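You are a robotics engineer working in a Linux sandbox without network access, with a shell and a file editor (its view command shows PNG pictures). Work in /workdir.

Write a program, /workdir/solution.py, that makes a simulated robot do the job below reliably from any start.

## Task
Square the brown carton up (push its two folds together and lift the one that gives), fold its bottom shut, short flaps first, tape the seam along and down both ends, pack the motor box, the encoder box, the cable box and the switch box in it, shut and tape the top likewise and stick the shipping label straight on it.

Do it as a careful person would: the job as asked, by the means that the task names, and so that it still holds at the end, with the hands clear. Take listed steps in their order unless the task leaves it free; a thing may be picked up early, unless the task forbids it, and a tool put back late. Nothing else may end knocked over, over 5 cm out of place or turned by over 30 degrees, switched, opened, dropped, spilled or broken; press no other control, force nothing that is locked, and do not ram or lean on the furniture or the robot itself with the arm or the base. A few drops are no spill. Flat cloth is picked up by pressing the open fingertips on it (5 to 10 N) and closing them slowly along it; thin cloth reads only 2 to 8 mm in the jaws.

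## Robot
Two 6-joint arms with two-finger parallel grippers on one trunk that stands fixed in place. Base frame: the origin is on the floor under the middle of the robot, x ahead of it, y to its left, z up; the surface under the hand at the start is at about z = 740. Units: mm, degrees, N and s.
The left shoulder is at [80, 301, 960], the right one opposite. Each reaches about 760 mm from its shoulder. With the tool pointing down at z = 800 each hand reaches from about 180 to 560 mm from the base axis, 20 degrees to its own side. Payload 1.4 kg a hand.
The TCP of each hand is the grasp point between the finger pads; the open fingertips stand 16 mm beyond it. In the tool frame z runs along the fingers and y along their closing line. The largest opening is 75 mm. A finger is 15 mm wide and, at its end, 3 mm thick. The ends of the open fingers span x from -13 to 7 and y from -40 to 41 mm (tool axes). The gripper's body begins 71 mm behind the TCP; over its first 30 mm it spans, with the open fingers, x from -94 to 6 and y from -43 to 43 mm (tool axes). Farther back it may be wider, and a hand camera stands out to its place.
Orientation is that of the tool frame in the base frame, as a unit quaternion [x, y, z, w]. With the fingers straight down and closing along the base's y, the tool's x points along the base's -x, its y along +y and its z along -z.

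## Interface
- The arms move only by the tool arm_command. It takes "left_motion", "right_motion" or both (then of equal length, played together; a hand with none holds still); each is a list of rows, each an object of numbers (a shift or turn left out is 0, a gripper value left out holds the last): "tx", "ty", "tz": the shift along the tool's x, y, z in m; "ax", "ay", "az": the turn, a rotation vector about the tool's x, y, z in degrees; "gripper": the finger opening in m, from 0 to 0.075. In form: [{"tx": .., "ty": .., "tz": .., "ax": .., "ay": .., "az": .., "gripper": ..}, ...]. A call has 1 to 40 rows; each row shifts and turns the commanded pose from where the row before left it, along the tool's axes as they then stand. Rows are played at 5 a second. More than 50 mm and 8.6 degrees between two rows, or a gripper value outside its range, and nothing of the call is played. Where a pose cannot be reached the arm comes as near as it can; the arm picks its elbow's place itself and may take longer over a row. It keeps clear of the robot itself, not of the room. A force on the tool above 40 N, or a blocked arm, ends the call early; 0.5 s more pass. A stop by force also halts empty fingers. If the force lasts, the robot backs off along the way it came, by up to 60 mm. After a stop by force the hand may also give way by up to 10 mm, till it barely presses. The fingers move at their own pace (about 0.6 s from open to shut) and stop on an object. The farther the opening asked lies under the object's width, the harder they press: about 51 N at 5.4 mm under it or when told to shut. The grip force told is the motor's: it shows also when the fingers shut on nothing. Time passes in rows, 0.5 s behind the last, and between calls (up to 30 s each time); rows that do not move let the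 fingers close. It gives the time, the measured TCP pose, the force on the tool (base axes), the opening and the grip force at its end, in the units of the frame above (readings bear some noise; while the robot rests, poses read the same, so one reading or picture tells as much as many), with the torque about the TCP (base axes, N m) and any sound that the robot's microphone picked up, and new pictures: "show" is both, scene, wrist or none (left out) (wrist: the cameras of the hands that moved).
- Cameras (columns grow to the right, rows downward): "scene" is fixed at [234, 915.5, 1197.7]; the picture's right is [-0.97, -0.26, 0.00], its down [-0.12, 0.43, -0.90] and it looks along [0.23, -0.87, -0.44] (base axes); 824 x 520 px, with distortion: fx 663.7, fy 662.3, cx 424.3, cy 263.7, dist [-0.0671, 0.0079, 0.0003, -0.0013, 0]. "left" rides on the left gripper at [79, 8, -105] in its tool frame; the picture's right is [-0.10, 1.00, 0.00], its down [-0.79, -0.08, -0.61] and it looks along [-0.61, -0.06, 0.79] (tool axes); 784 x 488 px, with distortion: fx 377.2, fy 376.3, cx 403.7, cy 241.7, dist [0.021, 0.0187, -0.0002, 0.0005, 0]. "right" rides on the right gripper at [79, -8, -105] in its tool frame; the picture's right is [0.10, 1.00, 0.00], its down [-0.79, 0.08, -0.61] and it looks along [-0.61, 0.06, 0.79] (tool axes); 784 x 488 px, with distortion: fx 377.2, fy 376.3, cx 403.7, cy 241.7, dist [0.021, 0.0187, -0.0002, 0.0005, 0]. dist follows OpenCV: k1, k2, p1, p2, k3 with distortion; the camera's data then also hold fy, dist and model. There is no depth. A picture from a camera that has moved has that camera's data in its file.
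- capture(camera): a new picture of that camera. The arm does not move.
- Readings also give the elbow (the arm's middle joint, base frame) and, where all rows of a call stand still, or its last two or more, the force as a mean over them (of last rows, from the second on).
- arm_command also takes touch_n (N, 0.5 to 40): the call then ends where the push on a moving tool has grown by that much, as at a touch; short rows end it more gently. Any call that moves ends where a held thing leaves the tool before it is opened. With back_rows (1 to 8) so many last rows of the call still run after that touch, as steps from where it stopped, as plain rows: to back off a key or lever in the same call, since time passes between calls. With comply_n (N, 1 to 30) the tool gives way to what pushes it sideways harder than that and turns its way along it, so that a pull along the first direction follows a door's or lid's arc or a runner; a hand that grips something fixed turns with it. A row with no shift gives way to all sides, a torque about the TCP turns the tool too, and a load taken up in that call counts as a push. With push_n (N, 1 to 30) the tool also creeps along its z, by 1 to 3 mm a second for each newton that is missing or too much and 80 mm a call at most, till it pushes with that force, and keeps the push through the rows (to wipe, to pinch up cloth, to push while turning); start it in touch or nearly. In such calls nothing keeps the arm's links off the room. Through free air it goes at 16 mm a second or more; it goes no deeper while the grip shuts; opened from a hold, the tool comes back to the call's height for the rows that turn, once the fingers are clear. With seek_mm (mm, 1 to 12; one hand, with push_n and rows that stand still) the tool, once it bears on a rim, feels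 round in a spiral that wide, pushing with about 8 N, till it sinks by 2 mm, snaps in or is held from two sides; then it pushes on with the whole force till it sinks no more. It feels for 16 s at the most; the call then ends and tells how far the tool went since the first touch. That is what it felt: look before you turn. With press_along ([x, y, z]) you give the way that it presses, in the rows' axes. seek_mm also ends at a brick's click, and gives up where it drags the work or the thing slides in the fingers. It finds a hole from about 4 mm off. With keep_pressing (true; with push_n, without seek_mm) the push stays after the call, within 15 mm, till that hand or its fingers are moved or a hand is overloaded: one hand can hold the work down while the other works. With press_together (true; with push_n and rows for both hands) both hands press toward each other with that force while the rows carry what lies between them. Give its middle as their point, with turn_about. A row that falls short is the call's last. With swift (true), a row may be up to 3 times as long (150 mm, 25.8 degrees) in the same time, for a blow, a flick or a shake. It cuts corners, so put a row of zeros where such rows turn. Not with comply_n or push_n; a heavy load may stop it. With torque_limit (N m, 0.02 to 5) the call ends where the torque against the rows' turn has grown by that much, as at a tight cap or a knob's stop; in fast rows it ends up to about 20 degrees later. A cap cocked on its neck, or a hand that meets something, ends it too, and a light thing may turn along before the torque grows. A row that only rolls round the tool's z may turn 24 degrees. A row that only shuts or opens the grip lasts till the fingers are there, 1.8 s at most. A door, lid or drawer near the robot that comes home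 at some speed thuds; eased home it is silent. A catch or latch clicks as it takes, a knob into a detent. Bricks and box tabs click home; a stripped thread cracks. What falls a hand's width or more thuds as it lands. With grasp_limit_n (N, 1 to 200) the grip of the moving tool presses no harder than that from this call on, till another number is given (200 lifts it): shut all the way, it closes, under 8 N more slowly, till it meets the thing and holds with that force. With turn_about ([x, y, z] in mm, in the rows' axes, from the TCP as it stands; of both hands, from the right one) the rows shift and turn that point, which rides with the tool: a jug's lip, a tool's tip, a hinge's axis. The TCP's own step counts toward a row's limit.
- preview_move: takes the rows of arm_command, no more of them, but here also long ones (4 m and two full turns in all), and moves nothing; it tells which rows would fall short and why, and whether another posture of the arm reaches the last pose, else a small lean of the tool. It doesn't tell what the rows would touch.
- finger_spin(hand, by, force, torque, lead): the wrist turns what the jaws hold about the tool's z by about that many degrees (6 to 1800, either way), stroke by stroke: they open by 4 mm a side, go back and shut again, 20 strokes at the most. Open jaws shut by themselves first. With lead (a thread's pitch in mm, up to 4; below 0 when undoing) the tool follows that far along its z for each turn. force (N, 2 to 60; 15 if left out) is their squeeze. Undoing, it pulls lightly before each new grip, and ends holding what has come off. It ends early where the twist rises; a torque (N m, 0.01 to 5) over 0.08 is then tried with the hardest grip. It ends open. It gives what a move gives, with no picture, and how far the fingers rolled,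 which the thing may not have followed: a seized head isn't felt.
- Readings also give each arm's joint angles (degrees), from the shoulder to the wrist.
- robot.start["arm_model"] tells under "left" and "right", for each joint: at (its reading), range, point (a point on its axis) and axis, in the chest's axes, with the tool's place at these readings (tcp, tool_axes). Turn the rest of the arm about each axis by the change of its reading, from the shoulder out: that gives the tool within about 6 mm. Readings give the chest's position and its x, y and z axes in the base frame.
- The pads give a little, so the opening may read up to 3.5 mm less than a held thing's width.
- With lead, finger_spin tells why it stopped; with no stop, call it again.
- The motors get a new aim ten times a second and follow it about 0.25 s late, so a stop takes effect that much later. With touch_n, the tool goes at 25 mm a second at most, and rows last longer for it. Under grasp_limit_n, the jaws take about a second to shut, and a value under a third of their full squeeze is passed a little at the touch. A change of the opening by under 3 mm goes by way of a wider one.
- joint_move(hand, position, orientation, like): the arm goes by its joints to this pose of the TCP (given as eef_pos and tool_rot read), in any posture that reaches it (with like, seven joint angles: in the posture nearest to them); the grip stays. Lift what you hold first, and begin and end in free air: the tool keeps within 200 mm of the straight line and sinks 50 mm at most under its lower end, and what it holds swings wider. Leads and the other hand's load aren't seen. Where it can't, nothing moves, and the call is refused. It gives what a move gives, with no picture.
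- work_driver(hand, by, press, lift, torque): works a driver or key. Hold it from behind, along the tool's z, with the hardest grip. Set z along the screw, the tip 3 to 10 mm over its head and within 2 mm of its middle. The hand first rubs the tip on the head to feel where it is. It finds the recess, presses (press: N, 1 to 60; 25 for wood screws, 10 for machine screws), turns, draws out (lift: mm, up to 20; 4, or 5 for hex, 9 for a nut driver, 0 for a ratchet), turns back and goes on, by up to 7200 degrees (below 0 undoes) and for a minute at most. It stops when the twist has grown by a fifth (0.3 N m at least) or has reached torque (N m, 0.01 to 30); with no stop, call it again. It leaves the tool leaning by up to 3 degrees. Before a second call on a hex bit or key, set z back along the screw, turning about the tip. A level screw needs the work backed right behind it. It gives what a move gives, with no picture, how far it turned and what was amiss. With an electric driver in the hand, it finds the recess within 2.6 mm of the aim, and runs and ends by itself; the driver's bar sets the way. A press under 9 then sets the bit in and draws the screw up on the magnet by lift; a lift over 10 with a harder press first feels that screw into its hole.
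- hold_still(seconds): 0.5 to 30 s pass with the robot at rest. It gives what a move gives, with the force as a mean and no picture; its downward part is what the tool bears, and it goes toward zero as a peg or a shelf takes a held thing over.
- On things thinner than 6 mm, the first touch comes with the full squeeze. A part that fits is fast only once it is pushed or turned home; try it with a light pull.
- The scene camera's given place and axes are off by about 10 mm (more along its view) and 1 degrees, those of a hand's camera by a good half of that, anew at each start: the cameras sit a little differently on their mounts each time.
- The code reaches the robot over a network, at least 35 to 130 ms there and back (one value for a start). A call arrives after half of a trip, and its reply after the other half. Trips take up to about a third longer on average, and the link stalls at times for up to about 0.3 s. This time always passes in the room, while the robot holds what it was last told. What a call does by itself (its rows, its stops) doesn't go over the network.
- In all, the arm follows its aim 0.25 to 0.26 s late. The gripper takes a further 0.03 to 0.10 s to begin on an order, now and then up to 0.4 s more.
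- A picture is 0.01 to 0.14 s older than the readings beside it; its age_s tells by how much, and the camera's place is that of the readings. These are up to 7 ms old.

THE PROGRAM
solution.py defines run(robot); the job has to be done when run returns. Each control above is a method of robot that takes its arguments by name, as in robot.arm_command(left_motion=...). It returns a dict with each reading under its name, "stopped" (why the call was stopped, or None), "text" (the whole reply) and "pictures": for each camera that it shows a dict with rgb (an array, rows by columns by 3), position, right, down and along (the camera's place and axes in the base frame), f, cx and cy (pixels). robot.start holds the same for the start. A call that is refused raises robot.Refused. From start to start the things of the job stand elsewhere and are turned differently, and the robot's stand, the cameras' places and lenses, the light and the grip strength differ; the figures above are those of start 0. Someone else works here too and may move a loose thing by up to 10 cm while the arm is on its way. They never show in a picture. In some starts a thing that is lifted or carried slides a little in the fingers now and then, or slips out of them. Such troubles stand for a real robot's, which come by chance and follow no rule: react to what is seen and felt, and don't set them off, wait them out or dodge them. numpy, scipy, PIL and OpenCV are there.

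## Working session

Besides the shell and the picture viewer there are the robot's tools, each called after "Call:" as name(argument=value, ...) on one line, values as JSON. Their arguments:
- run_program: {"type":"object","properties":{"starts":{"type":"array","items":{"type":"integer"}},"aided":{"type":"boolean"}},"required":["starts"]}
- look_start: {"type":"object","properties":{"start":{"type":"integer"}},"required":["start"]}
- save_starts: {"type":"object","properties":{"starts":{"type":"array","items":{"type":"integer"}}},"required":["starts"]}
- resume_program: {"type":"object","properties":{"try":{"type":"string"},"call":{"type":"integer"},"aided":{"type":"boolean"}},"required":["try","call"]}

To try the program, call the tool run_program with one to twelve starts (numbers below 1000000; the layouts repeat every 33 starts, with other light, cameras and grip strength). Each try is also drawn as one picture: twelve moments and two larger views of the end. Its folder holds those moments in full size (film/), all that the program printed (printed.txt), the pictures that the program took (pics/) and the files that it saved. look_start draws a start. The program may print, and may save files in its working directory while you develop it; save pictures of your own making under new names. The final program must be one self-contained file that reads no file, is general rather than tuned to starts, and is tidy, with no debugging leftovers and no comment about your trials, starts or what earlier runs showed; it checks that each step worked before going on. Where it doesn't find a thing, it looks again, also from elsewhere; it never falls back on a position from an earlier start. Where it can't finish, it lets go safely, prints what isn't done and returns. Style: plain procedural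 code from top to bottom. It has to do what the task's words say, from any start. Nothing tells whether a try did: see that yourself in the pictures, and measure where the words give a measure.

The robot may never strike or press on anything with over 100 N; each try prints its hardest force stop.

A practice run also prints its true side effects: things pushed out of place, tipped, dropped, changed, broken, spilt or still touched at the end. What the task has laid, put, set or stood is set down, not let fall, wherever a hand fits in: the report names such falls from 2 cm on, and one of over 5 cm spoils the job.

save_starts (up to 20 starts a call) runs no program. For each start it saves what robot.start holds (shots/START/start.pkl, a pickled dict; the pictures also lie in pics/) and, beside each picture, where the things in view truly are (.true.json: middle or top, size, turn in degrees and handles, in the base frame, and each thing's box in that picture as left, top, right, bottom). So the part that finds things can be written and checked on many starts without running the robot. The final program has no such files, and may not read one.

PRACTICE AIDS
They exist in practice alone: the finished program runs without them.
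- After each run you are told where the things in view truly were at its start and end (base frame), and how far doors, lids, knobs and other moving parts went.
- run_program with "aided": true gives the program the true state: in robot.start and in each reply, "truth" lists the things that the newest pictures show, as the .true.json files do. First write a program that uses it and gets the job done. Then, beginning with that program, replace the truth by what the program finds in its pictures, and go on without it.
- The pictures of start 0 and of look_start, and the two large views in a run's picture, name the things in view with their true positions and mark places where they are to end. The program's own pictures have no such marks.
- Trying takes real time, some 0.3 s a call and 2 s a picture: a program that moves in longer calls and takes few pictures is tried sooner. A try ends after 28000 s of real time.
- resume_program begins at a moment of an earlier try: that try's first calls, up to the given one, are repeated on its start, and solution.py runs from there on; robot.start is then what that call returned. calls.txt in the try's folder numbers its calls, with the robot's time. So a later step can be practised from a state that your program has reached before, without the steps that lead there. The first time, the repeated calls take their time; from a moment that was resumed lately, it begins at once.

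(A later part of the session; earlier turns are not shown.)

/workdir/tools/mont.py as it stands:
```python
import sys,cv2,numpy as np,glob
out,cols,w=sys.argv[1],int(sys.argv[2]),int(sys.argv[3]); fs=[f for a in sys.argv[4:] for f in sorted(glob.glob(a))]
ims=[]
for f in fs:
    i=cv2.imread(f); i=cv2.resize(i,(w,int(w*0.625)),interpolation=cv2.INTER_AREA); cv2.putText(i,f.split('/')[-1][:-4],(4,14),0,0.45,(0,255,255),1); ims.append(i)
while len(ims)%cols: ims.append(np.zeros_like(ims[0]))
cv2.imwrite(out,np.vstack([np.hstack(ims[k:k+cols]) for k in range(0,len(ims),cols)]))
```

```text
truly, parts that move: brown carton front bottom flap turns from 90 (shut) to 0 (open) degrees: 0 at the start, 0 to 90.4 on the way, 90 at the end; brown carton left bottom flap turns from 90 (shut) to 0 (open) degrees: 0 at the start, 0 to 156.6 on the way, 89.7 at the end; brown carton left wall turns from 90 (shut) to 0 (open) degrees: 2 at the start, 2 to 135 on the way, 87.7 at the end; brown carton back bottom flap turns from 90 (shut) to 0 (open) degrees: 0 at the start, 0 to 90.4 on the way, 90 at the end; brown carton back wall turns from 90 (shut) to 0 (open) degrees: 178 at the start, 45 to 178 on the way, 92.3 at the end; brown carton right bottom flap turns from 90 (shut) to 0 (open) degrees: -0 at the start, -0 to 157.1 on the way, 89.7 at the end; brown carton right wall turns from 90 (shut) to 0 (open) degrees: 2 at the start, 2 to 135 on the way, 87.7 at the end; brown carton left top flap turns from 90 (shut) to 0 (open) degrees: 0 at the start, 0 to 155.8 on the way, 92.7 at the end
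The carton is packed, taped and labelled.

start 138: the program ran to its end; ended at 959 s after 540 calls; force stops 0; side effects: none; picture: runs/122_start138/film.png
truly, at the start (base frame, mm): brown carton middle [500.0, 53.0, 742.0], turned -94.0 degrees; motor box middle [495.0, 327.0, 760.0], turned -90.0 degrees; brown carton inside top [455.0, 57.0, 828.0], turned -94.0 degrees; encoder box middle [765.0, 400.0, 757.0], turned 33.0 degrees; cable box middle [651.0, 413.0, 754.0], turned -29.0 degrees; switch box middle [602.0, 273.0, 755.0], turned 14.0 degrees; shipping label middle [795.0, -330.0, 815.0], turned -52.0 degrees; brown carton back bottom flap middle [393.0, -109.0, 752.0], turned to 0.0 degrees (shut 90.0, open 0.0); brown carton right bottom flap middle [395.0, -144.0, 745.0], turned to -0.0 degrees (shut 90.0, open 0.0); tennis ball middle [494.0, 485.0, 777.0], turned -101.0 degrees; brown carton front bottom flap middle [406.0, 61.0, 742.0], turned to 0.0 degrees (shut 90.0, open 0.0); white dish middle [494.0, 485.0, 751.0], turned -101.0 degrees; brown carton left bottom flap middle [413.0, 95.0, 749.0], turned to 0.0 degrees (shut 90.0, open 0.0); brown carton back wall middle [487.0, -116.0, 752.0], turned to 178.0 degrees (shut 90.0, open 0.0); brown carton right wall middle [484.0, -151.0, 745.0], turned to 2.0 degrees (shut 90.0, open 0.0); brown carton left wall middle [502.0, 89.0, 749.0], turned to 2.0 degrees (shut 90.0, open 0.0)
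truly, at the end (base frame, mm): brown carton middle [510.0, 22.0, 792.0], turned -92.0 degrees; shipping label middle [382.0, 17.0, 845.0], turned -2.0 degrees; brown carton left top flap middle [427.0, 101.0, 838.0], turned to 91.4 degrees (shut 90.0, open 0.0); brown carton left wall middle [427.0, 144.0, 792.0], turned to 87.9 degrees (shut 90.0, open 0.0); brown carton right wall middle [418.0, -99.0, 792.0], turned to 87.9 degrees (shut 90.0, open 0.0); brown carton right top flap middle [418.0, -56.0, 839.0], turned to 89.9 degrees (shut 90.0, open 0.0); tennis ball middle [494.0, 485.0, 777.0], turned -101.0 degrees; brown carton back top flap middle [379.0, 21.0, 843.0], turned to 90.1 degrees (shut 90.0, open 0.0); red tape gun middle [548.0, -317.0, 769.0], turned 7.0 degrees; white dish middle [494.0, 485.0, 751.0], turned -101.0 degrees; brown carton back wall middle [336.0, 23.0, 792.0], turned to 92.1 degrees (shut 90.0, open 0.0); brown carton left bottom flap middle [427.0, 101.0, 745.0], turned to 89.7 degrees (shut 90.0, open 0.0); brown carton front top flap middle [467.0, 24.0, 843.0], turned to 90.1 degrees (shut 90.0, open 0.0); brown carton back bottom flap middle [379.0, 21.0, 742.0], turned to 90.0 degrees (shut 90.0, open 0.0)
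truly, parts that move: brown carton back bottom flap turns from 90 (shut) to 0 (open) degrees: 0 at the start, 0 to 90.4 on the way, 90 at the end; brown carton right bottom flap turns from 90 (shut) to 0 (open) degrees: -0 at the start, -0 to 156.9 on the way, 89.7 at the end; brown carton front bottom flap turns from 90 (shut) to 0 (open) degrees: 0 at the start, 0 to 90.4 on the way, 90 at the end; brown carton left bottom flap turns from 90 (shut) to 0 (open) degrees: 0 at the start, 0 to 154.8 on the way, 89.7 at the end; brown carton back wall turns from 90 (shut) to 0 (open) degrees: 178 at the start, 45 to 178 on the way, 92.1 at the end; brown carton right wall turns from 90 (shut) to 0 (open) degrees: 2 at the start, 2 to 135 on the way, 87.9 at the end; brown carton left wall turns from 90 (shut) to 0 (open) degrees: 2 at the start, 2 to 135 on the way, 87.9 at the end; brown carton right top flap turns from 90 (shut) to 0 (open) degrees: -0 at the start, -0 to 105.6 on the way, 89.9 at the end
Trouble: the label is nowhere to be seen.
Trouble: the label is nowhere to be seen.
Trouble: the label is nowhere to be seen.
The carton is packed, taped and labelled.

start 139: the program ran to its end; ended at 898 s after 488 calls; force stops 0; side effects: none; picture: runs/122_start139/film.png
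truly, at the start (base frame, mm): brown carton middle [303.0, 120.0, 742.0], turned -71.0 degrees; motor box middle [347.0, 329.0, 760.0], turned -115.0 degrees; brown carton inside top [261.0, 106.0, 828.0], turned -71.0 degrees; encoder box middle [543.0, 27.0, 757.0], turned 178.0 degrees; cable box middle [538.0, 203.0, 754.0], turned -13.0 degrees; switch box middle [523.0, 314.0, 755.0], turned -103.0 degrees; shipping label middle [580.0, -300.0, 815.0], turned -120.0 degrees; brown carton back bottom flap middle [268.0, -71.0, 752.0], turned to 0.0 degrees (shut 90.0, open 0.0); brown carton back wall middle [357.0, -41.0, 752.0], turned to 178.0 degrees (shut 90.0, open 0.0); brown carton left top flap middle [377.0, 182.0, 749.0], turned to 0.0 degrees (shut 90.0, open 0.0); brown carton front bottom flap middle [214.0, 90.0, 742.0], turned to 0.0 degrees (shut 90.0, open 0.0); brown carton left wall middle [292.0, 154.0, 749.0], turned to 2.0 degrees (shut 90.0, open 0.0); brown carton front top flap middle [392.0, 150.0, 742.0], turned to 0.0 degrees (shut 90.0, open 0.0); brown carton left bottom flap middle [206.0, 125.0, 749.0], turned to 0.0 degrees (shut 90.0, open 0.0); brown carton back top flap middle [446.0, -11.0, 752.0], turned to 0.0 degrees (shut 90.0, open 0.0); tennis ball middle [378.0, 534.0, 777.0], turned -56.0 degrees
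truly, at the end (base frame, mm): brown carton middle [491.0, 23.0, 792.0], turned -92.0 degrees; shipping label middle [359.0, 27.0, 845.0], turned -3.0 degrees; red tape gun middle [342.0, -357.0, 769.0], turned 10.0 degrees; brown carton left top flap middle [409.0, 103.0, 838.0], turned to 91.6 degrees (shut 90.0, open 0.0); brown carton left wall middle [409.0, 146.0, 792.0], turned to 87.9 degrees (shut 90.0, open 0.0); tennis ball middle [378.0, 534.0, 777.0], turned -56.0 degrees; brown carton right wall middle [399.0, -98.0, 792.0], turned to 87.9 degrees (shut 90.0, open 0.0); brown carton right top flap middle [400.0, -54.0, 839.0], turned to 89.9 degrees (shut 90.0, open 0.0); white dish middle [378.0, 534.0, 751.0], turned -56.0 degrees; brown carton back top flap middle [361.0, 23.0, 843.0], turned to 90.1 degrees (shut 90.0, open 0.0); brown carton back wall middle [317.0, 25.0, 792.0], turned to 92.1 degrees (shut 90.0, open 0.0); brown carton front top flap middle [448.0, 25.0, 843.0], turned to 90.1 degrees (shut 90.0, open 0.0); label feeder middle [603.0, -313.0, 777.0], turned -120.0 degrees; brown carton right bottom flap middle [400.0, -54.0, 745.0], turned to 89.7 degrees (shut 90.0, open 0.0); brown carton back bottom flap middle [361.0, 23.0, 742.0], turned to 90.0 degrees (shut 90.0, open 0.0)
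truly, parts that move: brown carton back bottom flap turns from 90 (shut) to 0 (open) degrees: 0 at the start, 0 to 90.4 on the way, 90 at the end; brown carton back wall turns from 90 (shut) to 0 (open) degrees: 178 at the start, 45 to 178 on the way, 92.1 at the end; brown carton left top flap turns from 90 (shut) to 0 (open) degrees: 0 at the start, 0 to 154.1 on the way, 91.6 at the end; brown carton front bottom flap turns from 90 (shut) to 0 (open) degrees: 0 at the start, 0 to 90.4 on the way, 90 at the end; brown carton left wall turns from 90 (shut) to 0 (open) degrees: 2 at the start, 2 to 135 on the way, 87.9 at the end; brown carton front top flap turns from 90 (shut) to 0 (open) degrees: 0 at the start, -1.5 to 90.3 on the way, 90.1 at the end; brown carton left bottom flap turns from 90 (shut) to 0 (open) degrees: 0 at the start, 0 to 155.8 on the way, 89.7 at the end; brown carton back top flap turns from 90 (shut) to 0 (open) degrees: 0 at the start, -0.8 to 90.6 on the way, 90.1 at the end
The carton is packed, taped and labelled.

start 140: the program ran to its end; ended at 927 s after 517 calls; force stops 0; side effects: none; picture: runs/122_start140/film.png
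truly, at the start (base frame, mm): brown carton middle [430.0, 55.0, 742.0], turned -90.0 degrees; motor box middle [316.0, 315.0, 760.0], turned 42.0 degrees; brown carton inside top [385.0, 55.0, 828.0], turned -90.0 degrees; encoder box middle [464.0, 268.0, 757.0], turned 155.0 degrees; cable box middle [639.0, 77.0, 754.0], turned -105.0 degrees; switch box middle [702.0, 307.0, 755.0], turned 176.0 degrees; shipping label middle [625.0, -385.0, 815.0], turned -90.0 degrees; brown carton back bottom flap middle [336.0, -115.0, 752.0], turned to 0.0 degrees (shut 90.0, open 0.0); brown carton right bottom flap middle [340.0, -150.0, 745.0], turned to -0.0 degrees (shut 90.0, open 0.0); brown carton back wall middle [430.0, -115.0, 752.0], turned to 178.0 degrees (shut 90.0, open 0.0); brown carton right wall middle [430.0, -150.0, 745.0], turned to 2.0 degrees (shut 90.0, open 0.0); brown carton left bottom flap middle [340.0, 90.0, 749.0], turned to 0.0 degrees (shut 90.0, open 0.0); brown carton front bottom flap middle [336.0, 55.0, 742.0], turned to 0.0 degrees (shut 90.0, open 0.0); brown carton left wall middle [430.0, 90.0, 749.0], turned to 2.0 degrees (shut 90.0, open 0.0); tennis ball middle [360.0, 450.0, 777.0], turned -90.0 degrees; brown carton back top flap middle [524.0, -115.0, 752.0], turned to 0.0 degrees (shut 90.0, open 0.0)
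truly, at the end (base frame, mm): brown carton middle [488.0, 21.0, 792.0], turned -93.0 degrees; shipping label middle [359.0, 23.0, 845.0], turned -3.0 degrees; tennis ball middle [360.0, 450.0, 777.0], turned -90.0 degrees; red tape gun middle [391.0, -408.0, 769.0], turned 10.0 degrees; brown carton left top flap middle [406.0, 101.0, 839.0], turned to 90.5 degrees (shut 90.0, open 0.0); white dish middle [360.0, 450.0, 751.0], turned -90.0 degrees; brown carton left wall middle [407.0, 144.0, 792.0], turned to 87.9 degrees (shut 90.0, open 0.0); brown carton right wall middle [395.0, -99.0, 792.0], turned to 87.9 degrees (shut 90.0, open 0.0); brown carton right top flap middle [396.0, -56.0, 839.0], turned to 89.9 degrees (shut 90.0, open 0.0); brown carton back top flap middle [357.0, 21.0, 843.0], turned to 90.1 degrees (shut 90.0, open 0.0); brown carton left bottom flap middle [406.0, 101.0, 745.0], turned to 89.7 degrees (shut 90.0, open 0.0); brown carton back wall middle [314.0, 23.0, 792.0], turned to 92.1 degrees (shut 90.0, open 0.0); brown carton front top flap middle [445.0, 23.0, 843.0], turned to 90.1 degrees (shut 90.0, open 0.0); brown carton back bottom flap middle [357.0, 21.0, 742.0], turned to 90.0 degrees (shut 90.0, open 0.0)
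truly, parts that move: brown carton back bottom flap turns from 90 (shut) to 0 (open) degrees: 0 at the start, 0 to 90.4 on the way, 90 at the end; brown carton right bottom flap turns from 90 (shut) to 0 (open) degrees: -0 at the start, -0 to 156.4 on the way, 89.7 at the end; brown carton back wall turns from 90 (shut) to 0 (open) degrees: 178 at the start, 45 to 178 on the way, 92.1 at the end; brown carton right wall turns from 90 (shut) to 0 (open) degrees: 2 at the start, 2 to 135 on the way, 87.9 at the end; brown carton left bottom flap turns from 90 (shut) to 0 (open) degrees: 0 at the start, 0 to 156.2 on the way, 89.7 at the end; brown carton front bottom flap turns from 90 (shut) to 0 (open) degrees: 0 at the start, 0 to 90.4 on the way, 90 at the end; brown carton left wall turns from 90 (shut) to 0 (open) degrees: 2 at the start, 2 to 135 on the way, 87.9 at the end; brown carton back top flap turns from 90 (shut) to 0 (open) degrees: 0 at the start, -0.9 to 90.4 on the way, 90.1 at the end
The carton is packed, taped and labelled.

start 141: the program ran to its end; ended at 881 s after 472 calls; force stops 0; side effects: none; picture: runs/122_start141/film.png
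truly, at the start (base frame, mm): brown carton middle [374.0, 89.0, 742.0], turned -96.0 degrees; motor box middle [288.0, 292.0, 760.0], turned 92.0 degrees; brown carton inside top [330.0, 94.0, 828.0], turned -96.0 degrees; encoder box middle [528.0, 293.0, 757.0], turned 171.0 degrees; cable box middle [389.0, 352.0, 754.0], turned 86.0 degrees; switch box middle [692.0, 279.0, 755.0], turned 5.0 degrees; shipping label middle [726.0, -396.0, 815.0], turned -63.0 degrees; brown carton back bottom flap middle [262.0, -69.0, 752.0], turned to 0.0 degrees (shut 90.0, open 0.0); brown carton back wall middle [355.0, -80.0, 752.0], turned to 178.0 degrees (shut 90.0, open 0.0); brown carton right bottom flap middle [262.0, -104.0, 745.0], turned to -0.0 degrees (shut 90.0, open 0.0); brown carton right wall middle [351.0, -115.0, 745.0], turned to 2.0 degrees (shut 90.0, open 0.0); brown carton front bottom flap middle [281.0, 100.0, 742.0], turned to 0.0 degrees (shut 90.0, open 0.0); brown carton left bottom flap middle [289.0, 134.0, 749.0], turned to 0.0 degrees (shut 90.0, open 0.0); brown carton back top flap middle [448.0, -90.0, 752.0], turned to 0.0 degrees (shut 90.0, open 0.0); brown carton right top flap middle [441.0, -125.0, 745.0], turned to -0.0 degrees (shut 90.0, open 0.0); brown carton left wall middle [378.0, 124.0, 749.0], turned to 2.0 degrees (shut 90.0, open 0.0)
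truly, at the end (base frame, mm): brown carton middle [490.0, 22.0, 792.0], turned -92.0 degrees; shipping label middle [362.0, 21.0, 845.0], turned -1.0 degrees; brown carton left top flap middle [407.0, 100.0, 839.0], turned to 90.8 degrees (shut 90.0, open 0.0); tennis ball middle [400.0, 494.0, 777.0], turned -92.0 degrees; brown carton left wall middle [406.0, 143.0, 792.0], turned to 87.8 degrees (shut 90.0, open 0.0); red tape gun middle [455.0, -400.0, 769.0], turned 9.0 degrees; white dish middle [400.0, 494.0, 751.0], turned -92.0 degrees; brown carton right wall middle [399.0, -100.0, 792.0], turned to 87.8 degrees (shut 90.0, open 0.0); brown carton right top flap middle [399.0, -57.0, 839.0], turned to 89.9 degrees (shut 90.0, open 0.0); brown carton back top flap middle [359.0, 20.0, 843.0], turned to 90.0 degrees (shut 90.0, open 0.0); brown carton back wall middle [316.0, 21.0, 792.0], turned to 92.2 degrees (shut 90.0, open 0.0); brown carton front top flap middle [446.0, 23.0, 843.0], turned to 90.1 degrees (shut 90.0, open 0.0); brown carton back bottom flap middle [359.0, 20.0, 742.0], turned to 90.0 degrees (shut 90.0, open 0.0)
truly, parts that move: brown carton back bottom flap turns from 90 (shut) to 0 (open) degrees: 0 at the start, 0 to 90.4 on the way, 90 at the end; brown carton back wall turns from 90 (shut) to 0 (open) degrees: 178 at the start, 45 to 178 on the way, 92.2 at the end; brown carton right bottom flap turns from 90 (shut) to 0 (open) degrees: -0 at the start, -0 to 154.1 on the way, 89.7 at the end; brown carton right wall turns from 90 (shut) to 0 (open) degrees: 2 at the start, 2 to 135 on the way, 87.8 at the end; brown carton front bottom flap turns from 90 (shut) to 0 (open) degrees: 0 at the start, 0 to 90.4 on the way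, 90 at the end; brown carton left bottom flap turns from 90 (shut) to 0 (open) degrees: 0 at the start, 0 to 156.1 on the way, 89.7 at the end; brown carton back top flap turns from 90 (shut) to 0 (open) degrees: 0 at the start, -1.5 to 90.5 on the way, 90 at the end; brown carton right top flap turns from 90 (shut) to 0 (open) degrees: -0 at the start, -0 to 105.6 on the way, 89.9 at the end
The carton is packed, taped and labelled.

start 142: the program ran to its end; ended at 908 s after 459 calls; force stops 0; side effects: none; picture: runs/122_start142/film.png
truly, at the start (base frame, mm): brown carton middle [375.0, 144.0, 742.0], turned -92.0 degrees; motor box middle [336.0, 328.0, 760.0], turned -4.0 degrees; brown carton inside top [330.0, 145.0, 828.0], turned -92.0 degrees; encoder box middle [614.0, 541.0, 757.0], turned 35.0 degrees; cable box middle [475.0, 400.0, 754.0], turned 12.0 degrees; switch box middle [581.0, 364.0, 755.0], turned 157.0 degrees; shipping label middle [669.0, -229.0, 815.0], turned -118.0 degrees; brown carton back bottom flap middle [276.0, -24.0, 752.0], turned to 0.0 degrees (shut 90.0, open 0.0); brown carton back wall middle [370.0, -26.0, 752.0], turned to 178.0 degrees (shut 90.0, open 0.0); brown carton front bottom flap middle [281.0, 146.0, 742.0], turned to 0.0 degrees (shut 90.0, open 0.0); brown carton left bottom flap middle [286.0, 181.0, 749.0], turned to 0.0 degrees (shut 90.0, open 0.0); brown carton back top flap middle [464.0, -29.0, 752.0], turned to 0.0 degrees (shut 90.0, open 0.0); brown carton left wall middle [376.0, 179.0, 749.0], turned to 2.0 degrees (shut 90.0, open 0.0); tennis ball middle [438.0, 580.0, 777.0], turned -119.0 degrees; white dish middle [438.0, 580.0, 751.0], turned -119.0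 degrees; brown carton left top flap middle [466.0, 176.0, 749.0], turned to 0.0 degrees (shut 90.0, open 0.0)
truly, at the end (base frame, mm): brown carton middle [493.0, 25.0, 792.0], turned -91.0 degrees; shipping label middle [365.0, 20.0, 845.0], turned -1.0 degrees; red tape gun middle [394.0, -257.0, 769.0], turned 14.0 degrees; brown carton left top flap middle [409.0, 102.0, 839.0], turned to 90.2 degrees (shut 90.0, open 0.0); brown carton left wall middle [408.0, 145.0, 792.0], turned to 87.8 degrees (shut 90.0, open 0.0); brown carton right wall middle [404.0, -99.0, 792.0], turned to 87.8 degrees (shut 90.0, open 0.0); brown carton right top flap middle [403.0, -55.0, 839.0], turned to 89.9 degrees (shut 90.0, open 0.0); brown carton back top flap middle [363.0, 21.0, 843.0], turned to 90.0 degrees (shut 90.0, open 0.0); tennis ball middle [438.0, 580.0, 777.0], turned -119.0 degrees; brown carton back wall middle [319.0, 22.0, 792.0], turned to 92.2 degrees (shut 90.0, open 0.0); brown carton front top flap middle [450.0, 26.0, 843.0], turned to 90.1 degrees (shut 90.0, open 0.0); white dish middle [438.0, 580.0, 751.0], turned -119.0 degrees; brown carton back bottom flap middle [363.0, 21.0, 742.0], turned to 90.0 degrees (shut 90.0, open 0.0)
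truly, parts that move: brown carton back bottom flap turns from 90 (shut) to 0 (open) degrees: 0 at the start, 0 to 90.4 on the way, 90 at the end; brown carton back wall turns from 90 (shut) to 0 (open) degrees: 178 at the start, 45 to 178 on the way, 92.2 at the end; brown carton front bottom flap turns from 90 (shut) to 0 (open) degrees: 0 at the start, 0 to 90.4 on the way, 90 at the end; brown carton left bottom flap turns from 90 (shut) to 0 (open) degrees: 0 at the start, 0 to 154.9 on the way, 89.7 at the end; brown carton back top flap turns from 90 (shut) to 0 (open) degrees: 0 at the start, -1.5 to 90.4 on the way, 90 at the end; brown carton left wall turns from 90 (shut) to 0 (open) degrees: 2 at the start, 2 to 135 on the way, 87.8 at the end; brown carton left top flap turns from 90 (shut) to 0 (open) degrees: 0 at the start, 0 to 151.6 on the way, 90.2 at the end; brown carton front top flap turns from 90 (shut) to 0 (open) degrees: 0 at the start, -1.4 to 90.3 on the way, 90.1 at the end
The carton is packed, taped and labelled.

start 143: the program ran to its end; ended at 900 s after 470 calls; force stops 0; side effects: none; picture: runs/122_start143/film.png
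truly, at the start (base frame, mm): brown carton middle [430.0, 155.0, 742.0], turned -90.0 degrees; motor box middle [372.0, 340.0, 760.0], turned -24.0 degrees; brown carton inside top [385.0, 155.0, 828.0], turned -90.0 degrees; encoder box middle [679.0, 442.0, 757.0], turned -167.0 degrees; cable box middle [646.0, 346.0, 754.0], turned -10.0 degrees; switch box middle [500.0, 509.0, 755.0], turned -127.0 degrees; shipping label middle [625.0, -285.0, 815.0], turned -90.0 degrees; brown carton back bottom flap middle [336.0, -15.0, 752.0], turned to 0.0 degrees (shut 90.0, open 0.0); brown carton right bottom flap middle [340.0, -50.0, 745.0], turned to -0.0 degrees (shut 90.0, open 0.0); brown carton left bottom flap middle [340.0, 190.0, 749.0], turned to 0.0 degrees (shut 90.0, open 0.0); brown carton back wall middle [430.0, -15.0, 752.0], turned to 178.0 degrees (shut 90.0, open 0.0); brown carton right wall middle [430.0, -50.0, 745.0], turned to 2.0 degrees (shut 90.0, open 0.0); brown carton left wall middle [430.0, 190.0, 749.0], turned to 2.0 degrees (shut 90.0, open 0.0); brown carton front bottom flap middle [336.0, 155.0, 742.0], turned to 0.0 degrees (shut 90.0, open 0.0); tennis ball middle [360.0, 550.0, 777.0], turned -90.0 degrees; white dish middle [360.0, 550.0, 751.0], turned -90.0 degrees
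truly, at the end (base frame, mm): brown carton middle [492.0, 24.0, 792.0], turned -92.0 degrees; shipping label middle [358.0, 23.0, 845.0], turned -1.0 degrees; red tape gun middle [386.0, -309.0, 769.0], turned 9.0 degrees; brown carton left top flap middle [408.0, 102.0, 837.0], turned to 92.7 degrees (shut 90.0, open 0.0); brown carton left wall middle [408.0, 145.0, 792.0], turned to 87.9 degrees (shut 90.0, open 0.0); tennis ball middle [360.0, 550.0, 777.0], turned -90.0 degrees; brown carton right wall middle [402.0, -99.0, 792.0], turned to 87.9 degrees (shut 90.0, open 0.0); brown carton right top flap middle [402.0, -56.0, 839.0], turned to 89.9 degrees (shut 90.0, open 0.0); brown carton back top flap middle [361.0, 21.0, 843.0], turned to 90.1 degrees (shut 90.0, open 0.0); white dish middle [360.0, 550.0, 751.0], turned -90.0 degrees; brown carton back wall middle [318.0, 22.0, 792.0], turned to 92.1 degrees (shut 90.0, open 0.0); brown carton front top flap middle [449.0, 25.0, 843.0], turned to 90.1 degrees (shut 90.0, open 0.0); brown carton back bottom flap middle [361.0, 21.0, 742.0], turned to 90.0 degrees (shut 90.0, open 0.0)
truly, parts that move: brown carton back bottom flap turns from 90 (shut) to 0 (open) degrees: 0 at the start, -1.4 to 90.4 on the way, 90 at the end; brown carton right bottom flap turns from 90 (shut) to 0 (open) degrees: -0 at the start, -0 to 153.2 on the way, 89.7 at the end; brown carton left bottom flap turns from 90 (shut) to 0 (open) degrees: 0 at the start, 0 to 159.5 on the way, 90.7 at the end; brown carton back wall turns from 90 (shut) to 0 (open) degrees: 178 at the start, 45 to 178 on the way, 92.1 at the end; brown carton right wall turns from 90 (shut) to 0 (open) degrees: 2 at the start, 2 to 135 on the way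, 87.9 at the end; brown carton left wall turns from 90 (shut) to 0 (open) degrees: 2 at the start, 2 to 135 on the way, 87.9 at the end; brown carton front bottom flap turns from 90 (shut) to 0 (open) degrees: 0 at the start, -1.5 to 90.4 on the way, 90 at the end; brown carton left top flap turns from 90 (shut) to 0 (open) degrees: 0 at the start, 0 to 155.8 on the way, 92.7 at the end
The carton is packed, taped and labelled.
```

```bash
cd /workdir && ls runs/122_start152 runs/122_start152/film && ls runs/122_start152/pics | grep png | tr '\n' ' ' && grep -n -i "rip\|snap\|cut\|thud\|stopped" runs/122_start152/calls.txt | cut -c1-160 | head -60; head -3 runs/122_start152/calls.txt | cut -c1-300
```

```text
runs/122_start152:
calls.txt
film
film.png
pics
printed.txt
solution.py

runs/122_start152/film:
00_0s.png
01_35s.png
02_84s.png
03_123s.png
04_175s.png
05_247s.png
06_342s.png
07_484s.png
08_670s.png
09_788s.png
10_921s.png
11_1032s.png
000_left.png 000_right.png 000_scene.png 004_left.png 005_right.png 010_left.png 011_right.png 016_left.png 017_right.png 022_left.png 023_right.png 028_left.png 029_right.png 034_left.png 035_right.png 040_left.png 041_right.png 046_left.png 047_right.png 051_left.png 052_right.png 057_left.png 058_right.png 063_left.png 064_right.png 068_left.png 069_right.png 075_left.png 076_right.png 081_right.png 083_right.png 094_right.png 099_left.png 101_left.png 113_left.png 116_left.png 129_left.png 130_right.png 139_left.png 140_right.png 143_left.png 144_right.png 170_left.png 171_right.png 183_left.png 184_right.png 196_left.png 197_right.png 200_right.png 210_left.png 211_right.png 223_right.png 226_right.png 268_left.png 269_right.png 272_right.png 284_right.png 286_right.png 322_left.png 323_right.png 332_left.png 333_right.png 337_left.png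 338_right.png 349_left.png 350_right.png 361_left.png 362_right.png 366_left.png 368_left.png 371_left.png 373_left.png 386_left.png 387_right.png 391_left.png 393_left.png 400_left.png 403_left.png 405_left.png 417_left.png 418_right.png 423_left.png 425_left.png 429_left.png 431_left.png 443_left.png 444_right.png 448_left.png 451_left.png 463_left.png 464_right.png 475_left.png 476_right.png 479_right.png 481_right.png 490_right.png 499_left.png 500_right.png 513_right.png 515_right.png 550_left.png 551_right.png 554_right.png 556_right.png 566_right.png 574_left.png 575_right.png 579_right.png 590_right.png 607_left.png 608_right.png 1 2.0 s arm_command
2 2.8 s joint_move
3 3.5 s joint_move
```

View /workdir/runs/122_start152/film.png

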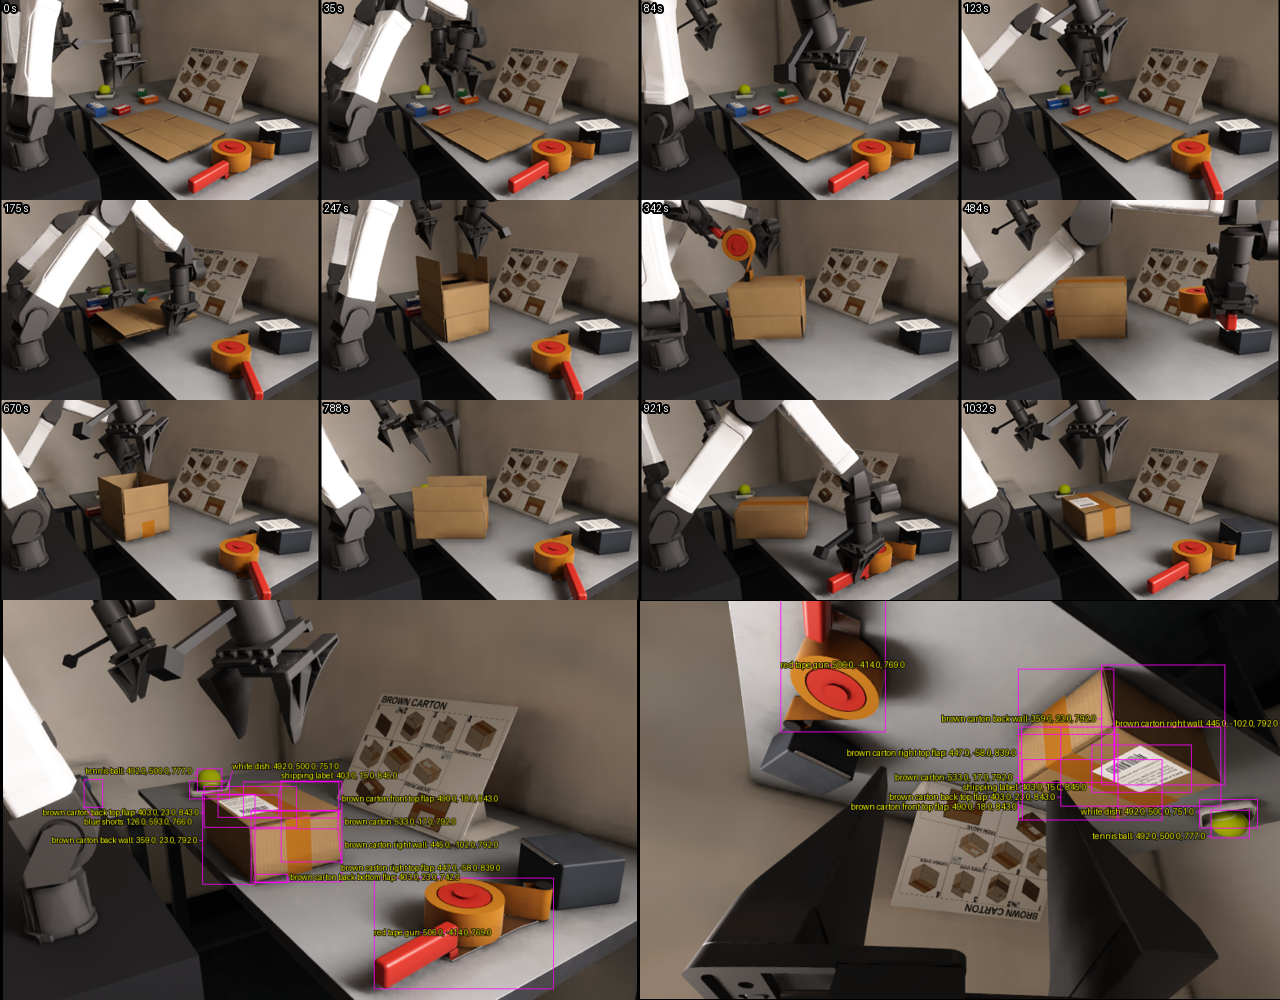

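```bash
cd /workdir; cmp solution.py /tmp/final_A.py && echo same; wc -l solution.py; for d in runs/122_start*; do echo $d $(ls $d/pics/*.png | tail -3 | xargs -n1 basename) $(ls $d/film | tail -3); done
```

```text
same
2151 solution.py
runs/122_start134 490_right.png 507_left.png 508_right.png 09_652s.png 10_766s.png 11_885s.png
runs/122_start135 513_right.png 531_left.png 532_right.png 09_746s.png 10_828s.png 11_929s.png
runs/122_start136 534_right.png 551_left.png 552_right.png 09_727s.png 10_854s.png 11_952s.png
runs/122_start137 513_right.png 531_left.png 532_right.png 09_713s.png 10_797s.png 11_898s.png
runs/122_start138 574_right.png 591_left.png 592_right.png 09_747s.png 10_829s.png 11_959s.png
runs/122_start139 520_right.png 538_left.png 539_right.png 09_708s.png 10_798s.png 11_898s.png
runs/122_start140 551_right.png 568_left.png 569_right.png 09_712s.png 10_836s.png 11_927s.png
runs/122_start141 502_right.png 520_left.png 521_right.png 09_627s.png 10_823s.png 11_881s.png
runs/122_start142 492_right.png 510_left.png 511_right.png 09_713s.png 10_803s.png 11_908s.png
runs/122_start143 503_right.png 521_left.png 522_right.png 09_710s.png 10_797s.png 11_900s.png
runs/122_start152 590_right.png 607_left.png 608_right.png 09_788s.png 10_921s.png 11_1032s.png
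runs/122_start154 522_right.png 540_left.png 541_right.png 09_734s.png 10_822s.png 11_919s.png
```

```bash
cd /workdir; f=""; for s in 134 135 136 137 138 139; do f="$f $(ls runs/122_start$s/pics/*.png | tail -2) $(ls runs/122_start$s/film/11_*.png)"; done; python3 tools/mont.py /tmp/m1.png 3 600 $f; f=""; for s in 140 141 142 143 152 154; do f="$f $(ls runs/122_start$s/pics/*.png | tail -2) $(ls runs/122_start$s/film/11_*.png)"; done; python3 tools/mont.py /tmp/m2.png 3 600 $f; ls runs/122_start134; cat runs/122_start138/printed.txt | tail -30
```

```text
calls.txt
film
film.png
pics
printed.txt
solution.py
Trouble: the label is nowhere to be seen.
Trouble: the label is nowhere to be seen.
Trouble: the label is nowhere to be seen.
The carton is packed, taped and labelled.
```

View /tmp/m1.png

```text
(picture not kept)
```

View /tmp/m2.png

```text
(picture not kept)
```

```bash
cd /workdir; cat src/label.py; ls runs/122_start138/pics/*.png | tail -32 | xargs -n1 basename | tr '\n' ' '; cat tools/replay.py
```

```text
# ---------------------------------------------------------------- label

LABEL_LENGTH, LABEL_BITE = 114.0, 20.0
LABEL_ON_CARTON = [block((-57, 57), (-38, 38), (UPRIGHT_TOP - 2 - TABLE,))]
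PINCH = vec(-3, 0, 15)


def pinch_off_line(point, azimuth):
    """How far the right fingertips stand to the left of a level line, and by how much they are turned from it."""
    return vec((tip("right", PINCH) - point) @ heading(azimuth + 90), wrap(bearing(measured("right")[1][:, 2]) - azimuth))


def take_label():
    """Pinch the end that stands out from the feeder and peel the label off; notes how it sits in the fingers.

    The lower finger lifts that end before the fingers shut, little by little; else they would squeeze the label away."""
    rest("left")
    find_label(state["label"][0])
    middle, yaw = state["label"]
    bite = middle + (LABEL_BITE - LABEL_LENGTH / 2) * heading(yaw + 90) + 73 * Z

    def poses(skew, tilt):
        rise = np.interp(tilt, (54, 66), (24, 15))
        return [at(bite - back * heading(yaw + 90 + skew) + lift * Z, leaning(yaw + 90 + skew, tilt, 90), PINCH)
                for back, lift in ((52, 60), (37, 3), (0, 0), (0, rise), (15, rise + 12), (30, 52), (52, 100))]

    grasps = [(skew, tilt) for least in (-1, -6) for skew in (0, -12, 12, -24, 24) for gap in (least + 4, least)
              for tilt in (66, 60, 54) if fits("right", poses(skew, tilt), 34, ("feeder",), gap)]
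    require(grasps, "the label is out of reach")
    dev_grasps(grasps)
    above, before, under, pinching, *peeling = poses(*grasps[0])
    swing(right=above, grips={"right": 34})
    move(speed=80, right=before)
    move(speed=40, right=under)
    move(speed=40, right=pinching, grips={"right": 24})
    for width in (16, 8, 0, 0):
        with suppress(Failed):
            grip(right=width)
    state["label_in_hand"] = pinch_off_line(middle, yaw + 90)
    dev_note('label in hand', grasps[0], *state["label_in_hand"])
    move(speed=45, right=peeling)
    view = snapshot("right")
    places = [(*(middle + back * heading(yaw + 90))[:2], yaw) for back in (0, 50)]
    dev_note('feeder', *[coverage([view], LABEL_ON_FEEDER, place, "white") for place in places])
    require(max(coverage([view], LABEL_ON_FEEDER, place, "white") for place in places) < 0.65, "the label stayed on the feeder")
    state["carried"]["right"] = [(-3, 0, z, 30) for z in (45, 85)]


def dab(spot, yaw, lift=0.0, push=0.0):
    return pressing("left", at(spot + lift * Z, leaning(yaw, 30, -90), PINCH), -push * Z)


def lay_label():
    """Lay the label's free end on the near flap, hold it there and let go of the other end."""
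    (middle, yaw), (u, v) = state["carton"], axes_of(state["carton"][1])
    place = middle - 42 * v
    free_end = place + (UPRIGHT_TOP - 2 - TABLE) * Z - (LABEL_LENGTH / 2 - 11) * u
    aside, skew = state["label_in_hand"]

    def held(slope, lift=0.0, back=0.0, tilt=66):
        reach = (LABEL_LENGTH - LABEL_BITE) * (np.cos(np.radians(slope)) * u + np.sin(np.radians(slope)) * Z)
        return at(free_end + reach + lift * Z + back * u - aside * v, leaning(yaw + 180 + skew, tilt, 90), PINCH)

    swing(right=held(38, 45), left=dab(free_end - 30 * u, yaw, 80), grips={"left": 0})
    move(speed=50, right=held(38, 15))
    dev_note('label hover', *pinch_off_line(place, yaw + 180))
    aside, skew = 2 * state["label_in_hand"] - pinch_off_line(place, yaw + 180)
    move(speed=50, right=[held(38), held(28), held(18), held(9)])
    dev_note('label laid', *pinch_off_line(place, yaw + 180))
    move(speed=60, left=[dab(free_end + along * u, yaw, *how) for along in (12, 40) for how in ((14,), (0, 8), (0, 8), (14,))][:-1])
    state["carried"]["right"], state["label"] = [], (place, yaw)
    grip(2, right=10)
    move(speed=60, right=[held(9, 0, 25), held(9, 25, 55, 60), held(9, 70, 95, 45)])
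    dev('label_free')
    move(speed=110, left=dab(free_end + 40 * u, yaw, 30))


def press_label():
    """Press the label down all over, and see that it lies straight."""
    (middle, yaw), (u, v) = state["label"], axes_of(state["label"][1])
    spots = [middle + (UPRIGHT_TOP - 2 - TABLE) * Z + along * u + (k % 3 - 1) * 23 * v for k, along in enumerate(range(-49, 50, 7))]
    swing(left=dab(spots[0], yaw, 30), grips={"left": 0})
    dabs = [dab(spot, yaw, *how) for spot in spots for how in ((16,), (0, 8), (0, 8), (0, 8), (16,))]
    move(speed=90, left=dabs + [dab(spots[-1], yaw, 70)])
    place = locate(find_carton(state["stage"]), LABEL_ON_CARTON, "white", around(middle, yaw, 60, 30), 0.35)
    dev_label(place)
    require(place is not None, "the label is not to be seen on the carton")
    state["label"] = on_table(place)
    require(abs(wrap(place[2] - state["carton"][1], 90)) < 10, "the label does not lie straight")
388_left.png 390_left.png 403_left.png 404_right.png 414_left.png 415_right.png 418_right.png 427_left.png 428_right.png 442_right.png 444_right.png 479_left.png 480_right.png 483_right.png 485_right.png 495_right.png 503_left.png 504_right.png 508_right.png 511_right.png 514_right.png 526_right.png 529_right.png 532_right.png 543_right.png 546_right.png 549_right.png 561_right.png 564_right.png 574_right.png 591_left.png 592_right.png """exec this; replay(run, start) surveys from a run's saved pictures; view('123_left') makes a view of a picture"""
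import sys,pickle,numpy as np,os,json,glob,re
os.chdir('/workdir')
src=''.join(l for f in 'motion vision find carton tape boxes label job'.split() for l in open(f'/workdir/src/{f}.py') if not re.match(r'\s*dev(_[a-z]+)?\(',l))
exec(src,globals()); np.set_printoptions(precision=1,suppress=True,linewidth=200)
def shot_of(path):
    d=json.load(open(path[:-4]+'.json')); d={k:(np.array(v) if isinstance(v,list) else v) for k,v in d.items()}
    d['rgb']=cv2.imread(path)[...,::-1].copy(); return d
class Fake:
    Refused=KeyError
    def __init__(s,run,start):
        s.start=pickle.load(open(f'/workdir/shots/{start}/start.pkl','rb')); s.r=dict(s.start); s.run=run
        s.P={d:(np.array(s.r[d+'_eef_pos']),Rotation.from_quat(s.r[d+'_tool_rot']).as_matrix()) for d in SIDES}
        s.pics=[p for p in sorted(glob.glob(f'/workdir/runs/{run}/pics/*.png')) if '/000_' not in p]; s.k=0
    def out(s):
        for d in SIDES:
            p,R=s.P[d]; q=joints_for(d,p+state['errors'][d][SEAT],R); sg=SIGN[d]
            s.r.update({d+'_eef_pos':list(p),d+'_tool_rot':list(Rotation.from_matrix(R).as_quat()),d+'_joint angles':[-sg*q[0],q[1],0,q[2],q[3],90+sg*q[4],-sg*q[5]]})
        s.r.update(stopped=None,text='',heard='rip'); return dict(s.r)
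    def arm_command(s,**k):
        for d in SIDES:
            for r in k.get(d+'_motion',[]):
                p,R=s.P[d]; t=np.array([r['tx'],r['ty'],r['tz']])*1000; a=np.array([r['ax'],r['ay'],r['az']])
                s.P[d]=(p+R@t,R@from_rotvec(a))
                if 'gripper' in r: s.r[d+'_gripper_width']=r['gripper']*1000
        return s.out()
    def joint_move(s,**k): return s.out()
    def hold_still(s,seconds): return s.out()
    def capture(s,camera):
        p=s.pics[s.k]; s.k+=1; assert camera in p[-10:],(camera,p); s.last=p
        return {'pictures':{camera:shot_of(p)}}
def replay(run,start):
    f=Fake(run,start); begin(f); survey(); return f
def view(name,width=75,other=None):
    f=state['robot']; f.k=f.pics.index(f'/workdir/runs/{f.run}/pics/{name}.png'); side=name[4:]
    o=OTHER[side]; f.P[o]=other or REST[o]; f.r[side+'_gripper_width']=width; state['reading']=f.out()
    return snapshot(side)
def tool_of(v):
    q=v['joints'][v['side']]; return pose_for(v['side'],q+unread(q,state['errors'][v['side']]))
def keep(run): pickle.dump({k:v for k,v in state.items() if k not in('robot',)},open(f'/tmp/rep_{run}.pkl','wb'))
def again(run,start):
    f=Fake(run,start)
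    if os.path.exists(f'/tmp/rep_{run}.pkl'): state.update(pickle.load(open(f'/tmp/rep_{run}.pkl','rb')),robot=f)
    else: replay(run,start); keep(run)
    return state['robot']
```

Call:
save_starts(starts=[138])

```text
shots/138: start.pkl, pics/000_scene.true.json, pics/000_right.true.json, pics/000_left.true.json
```

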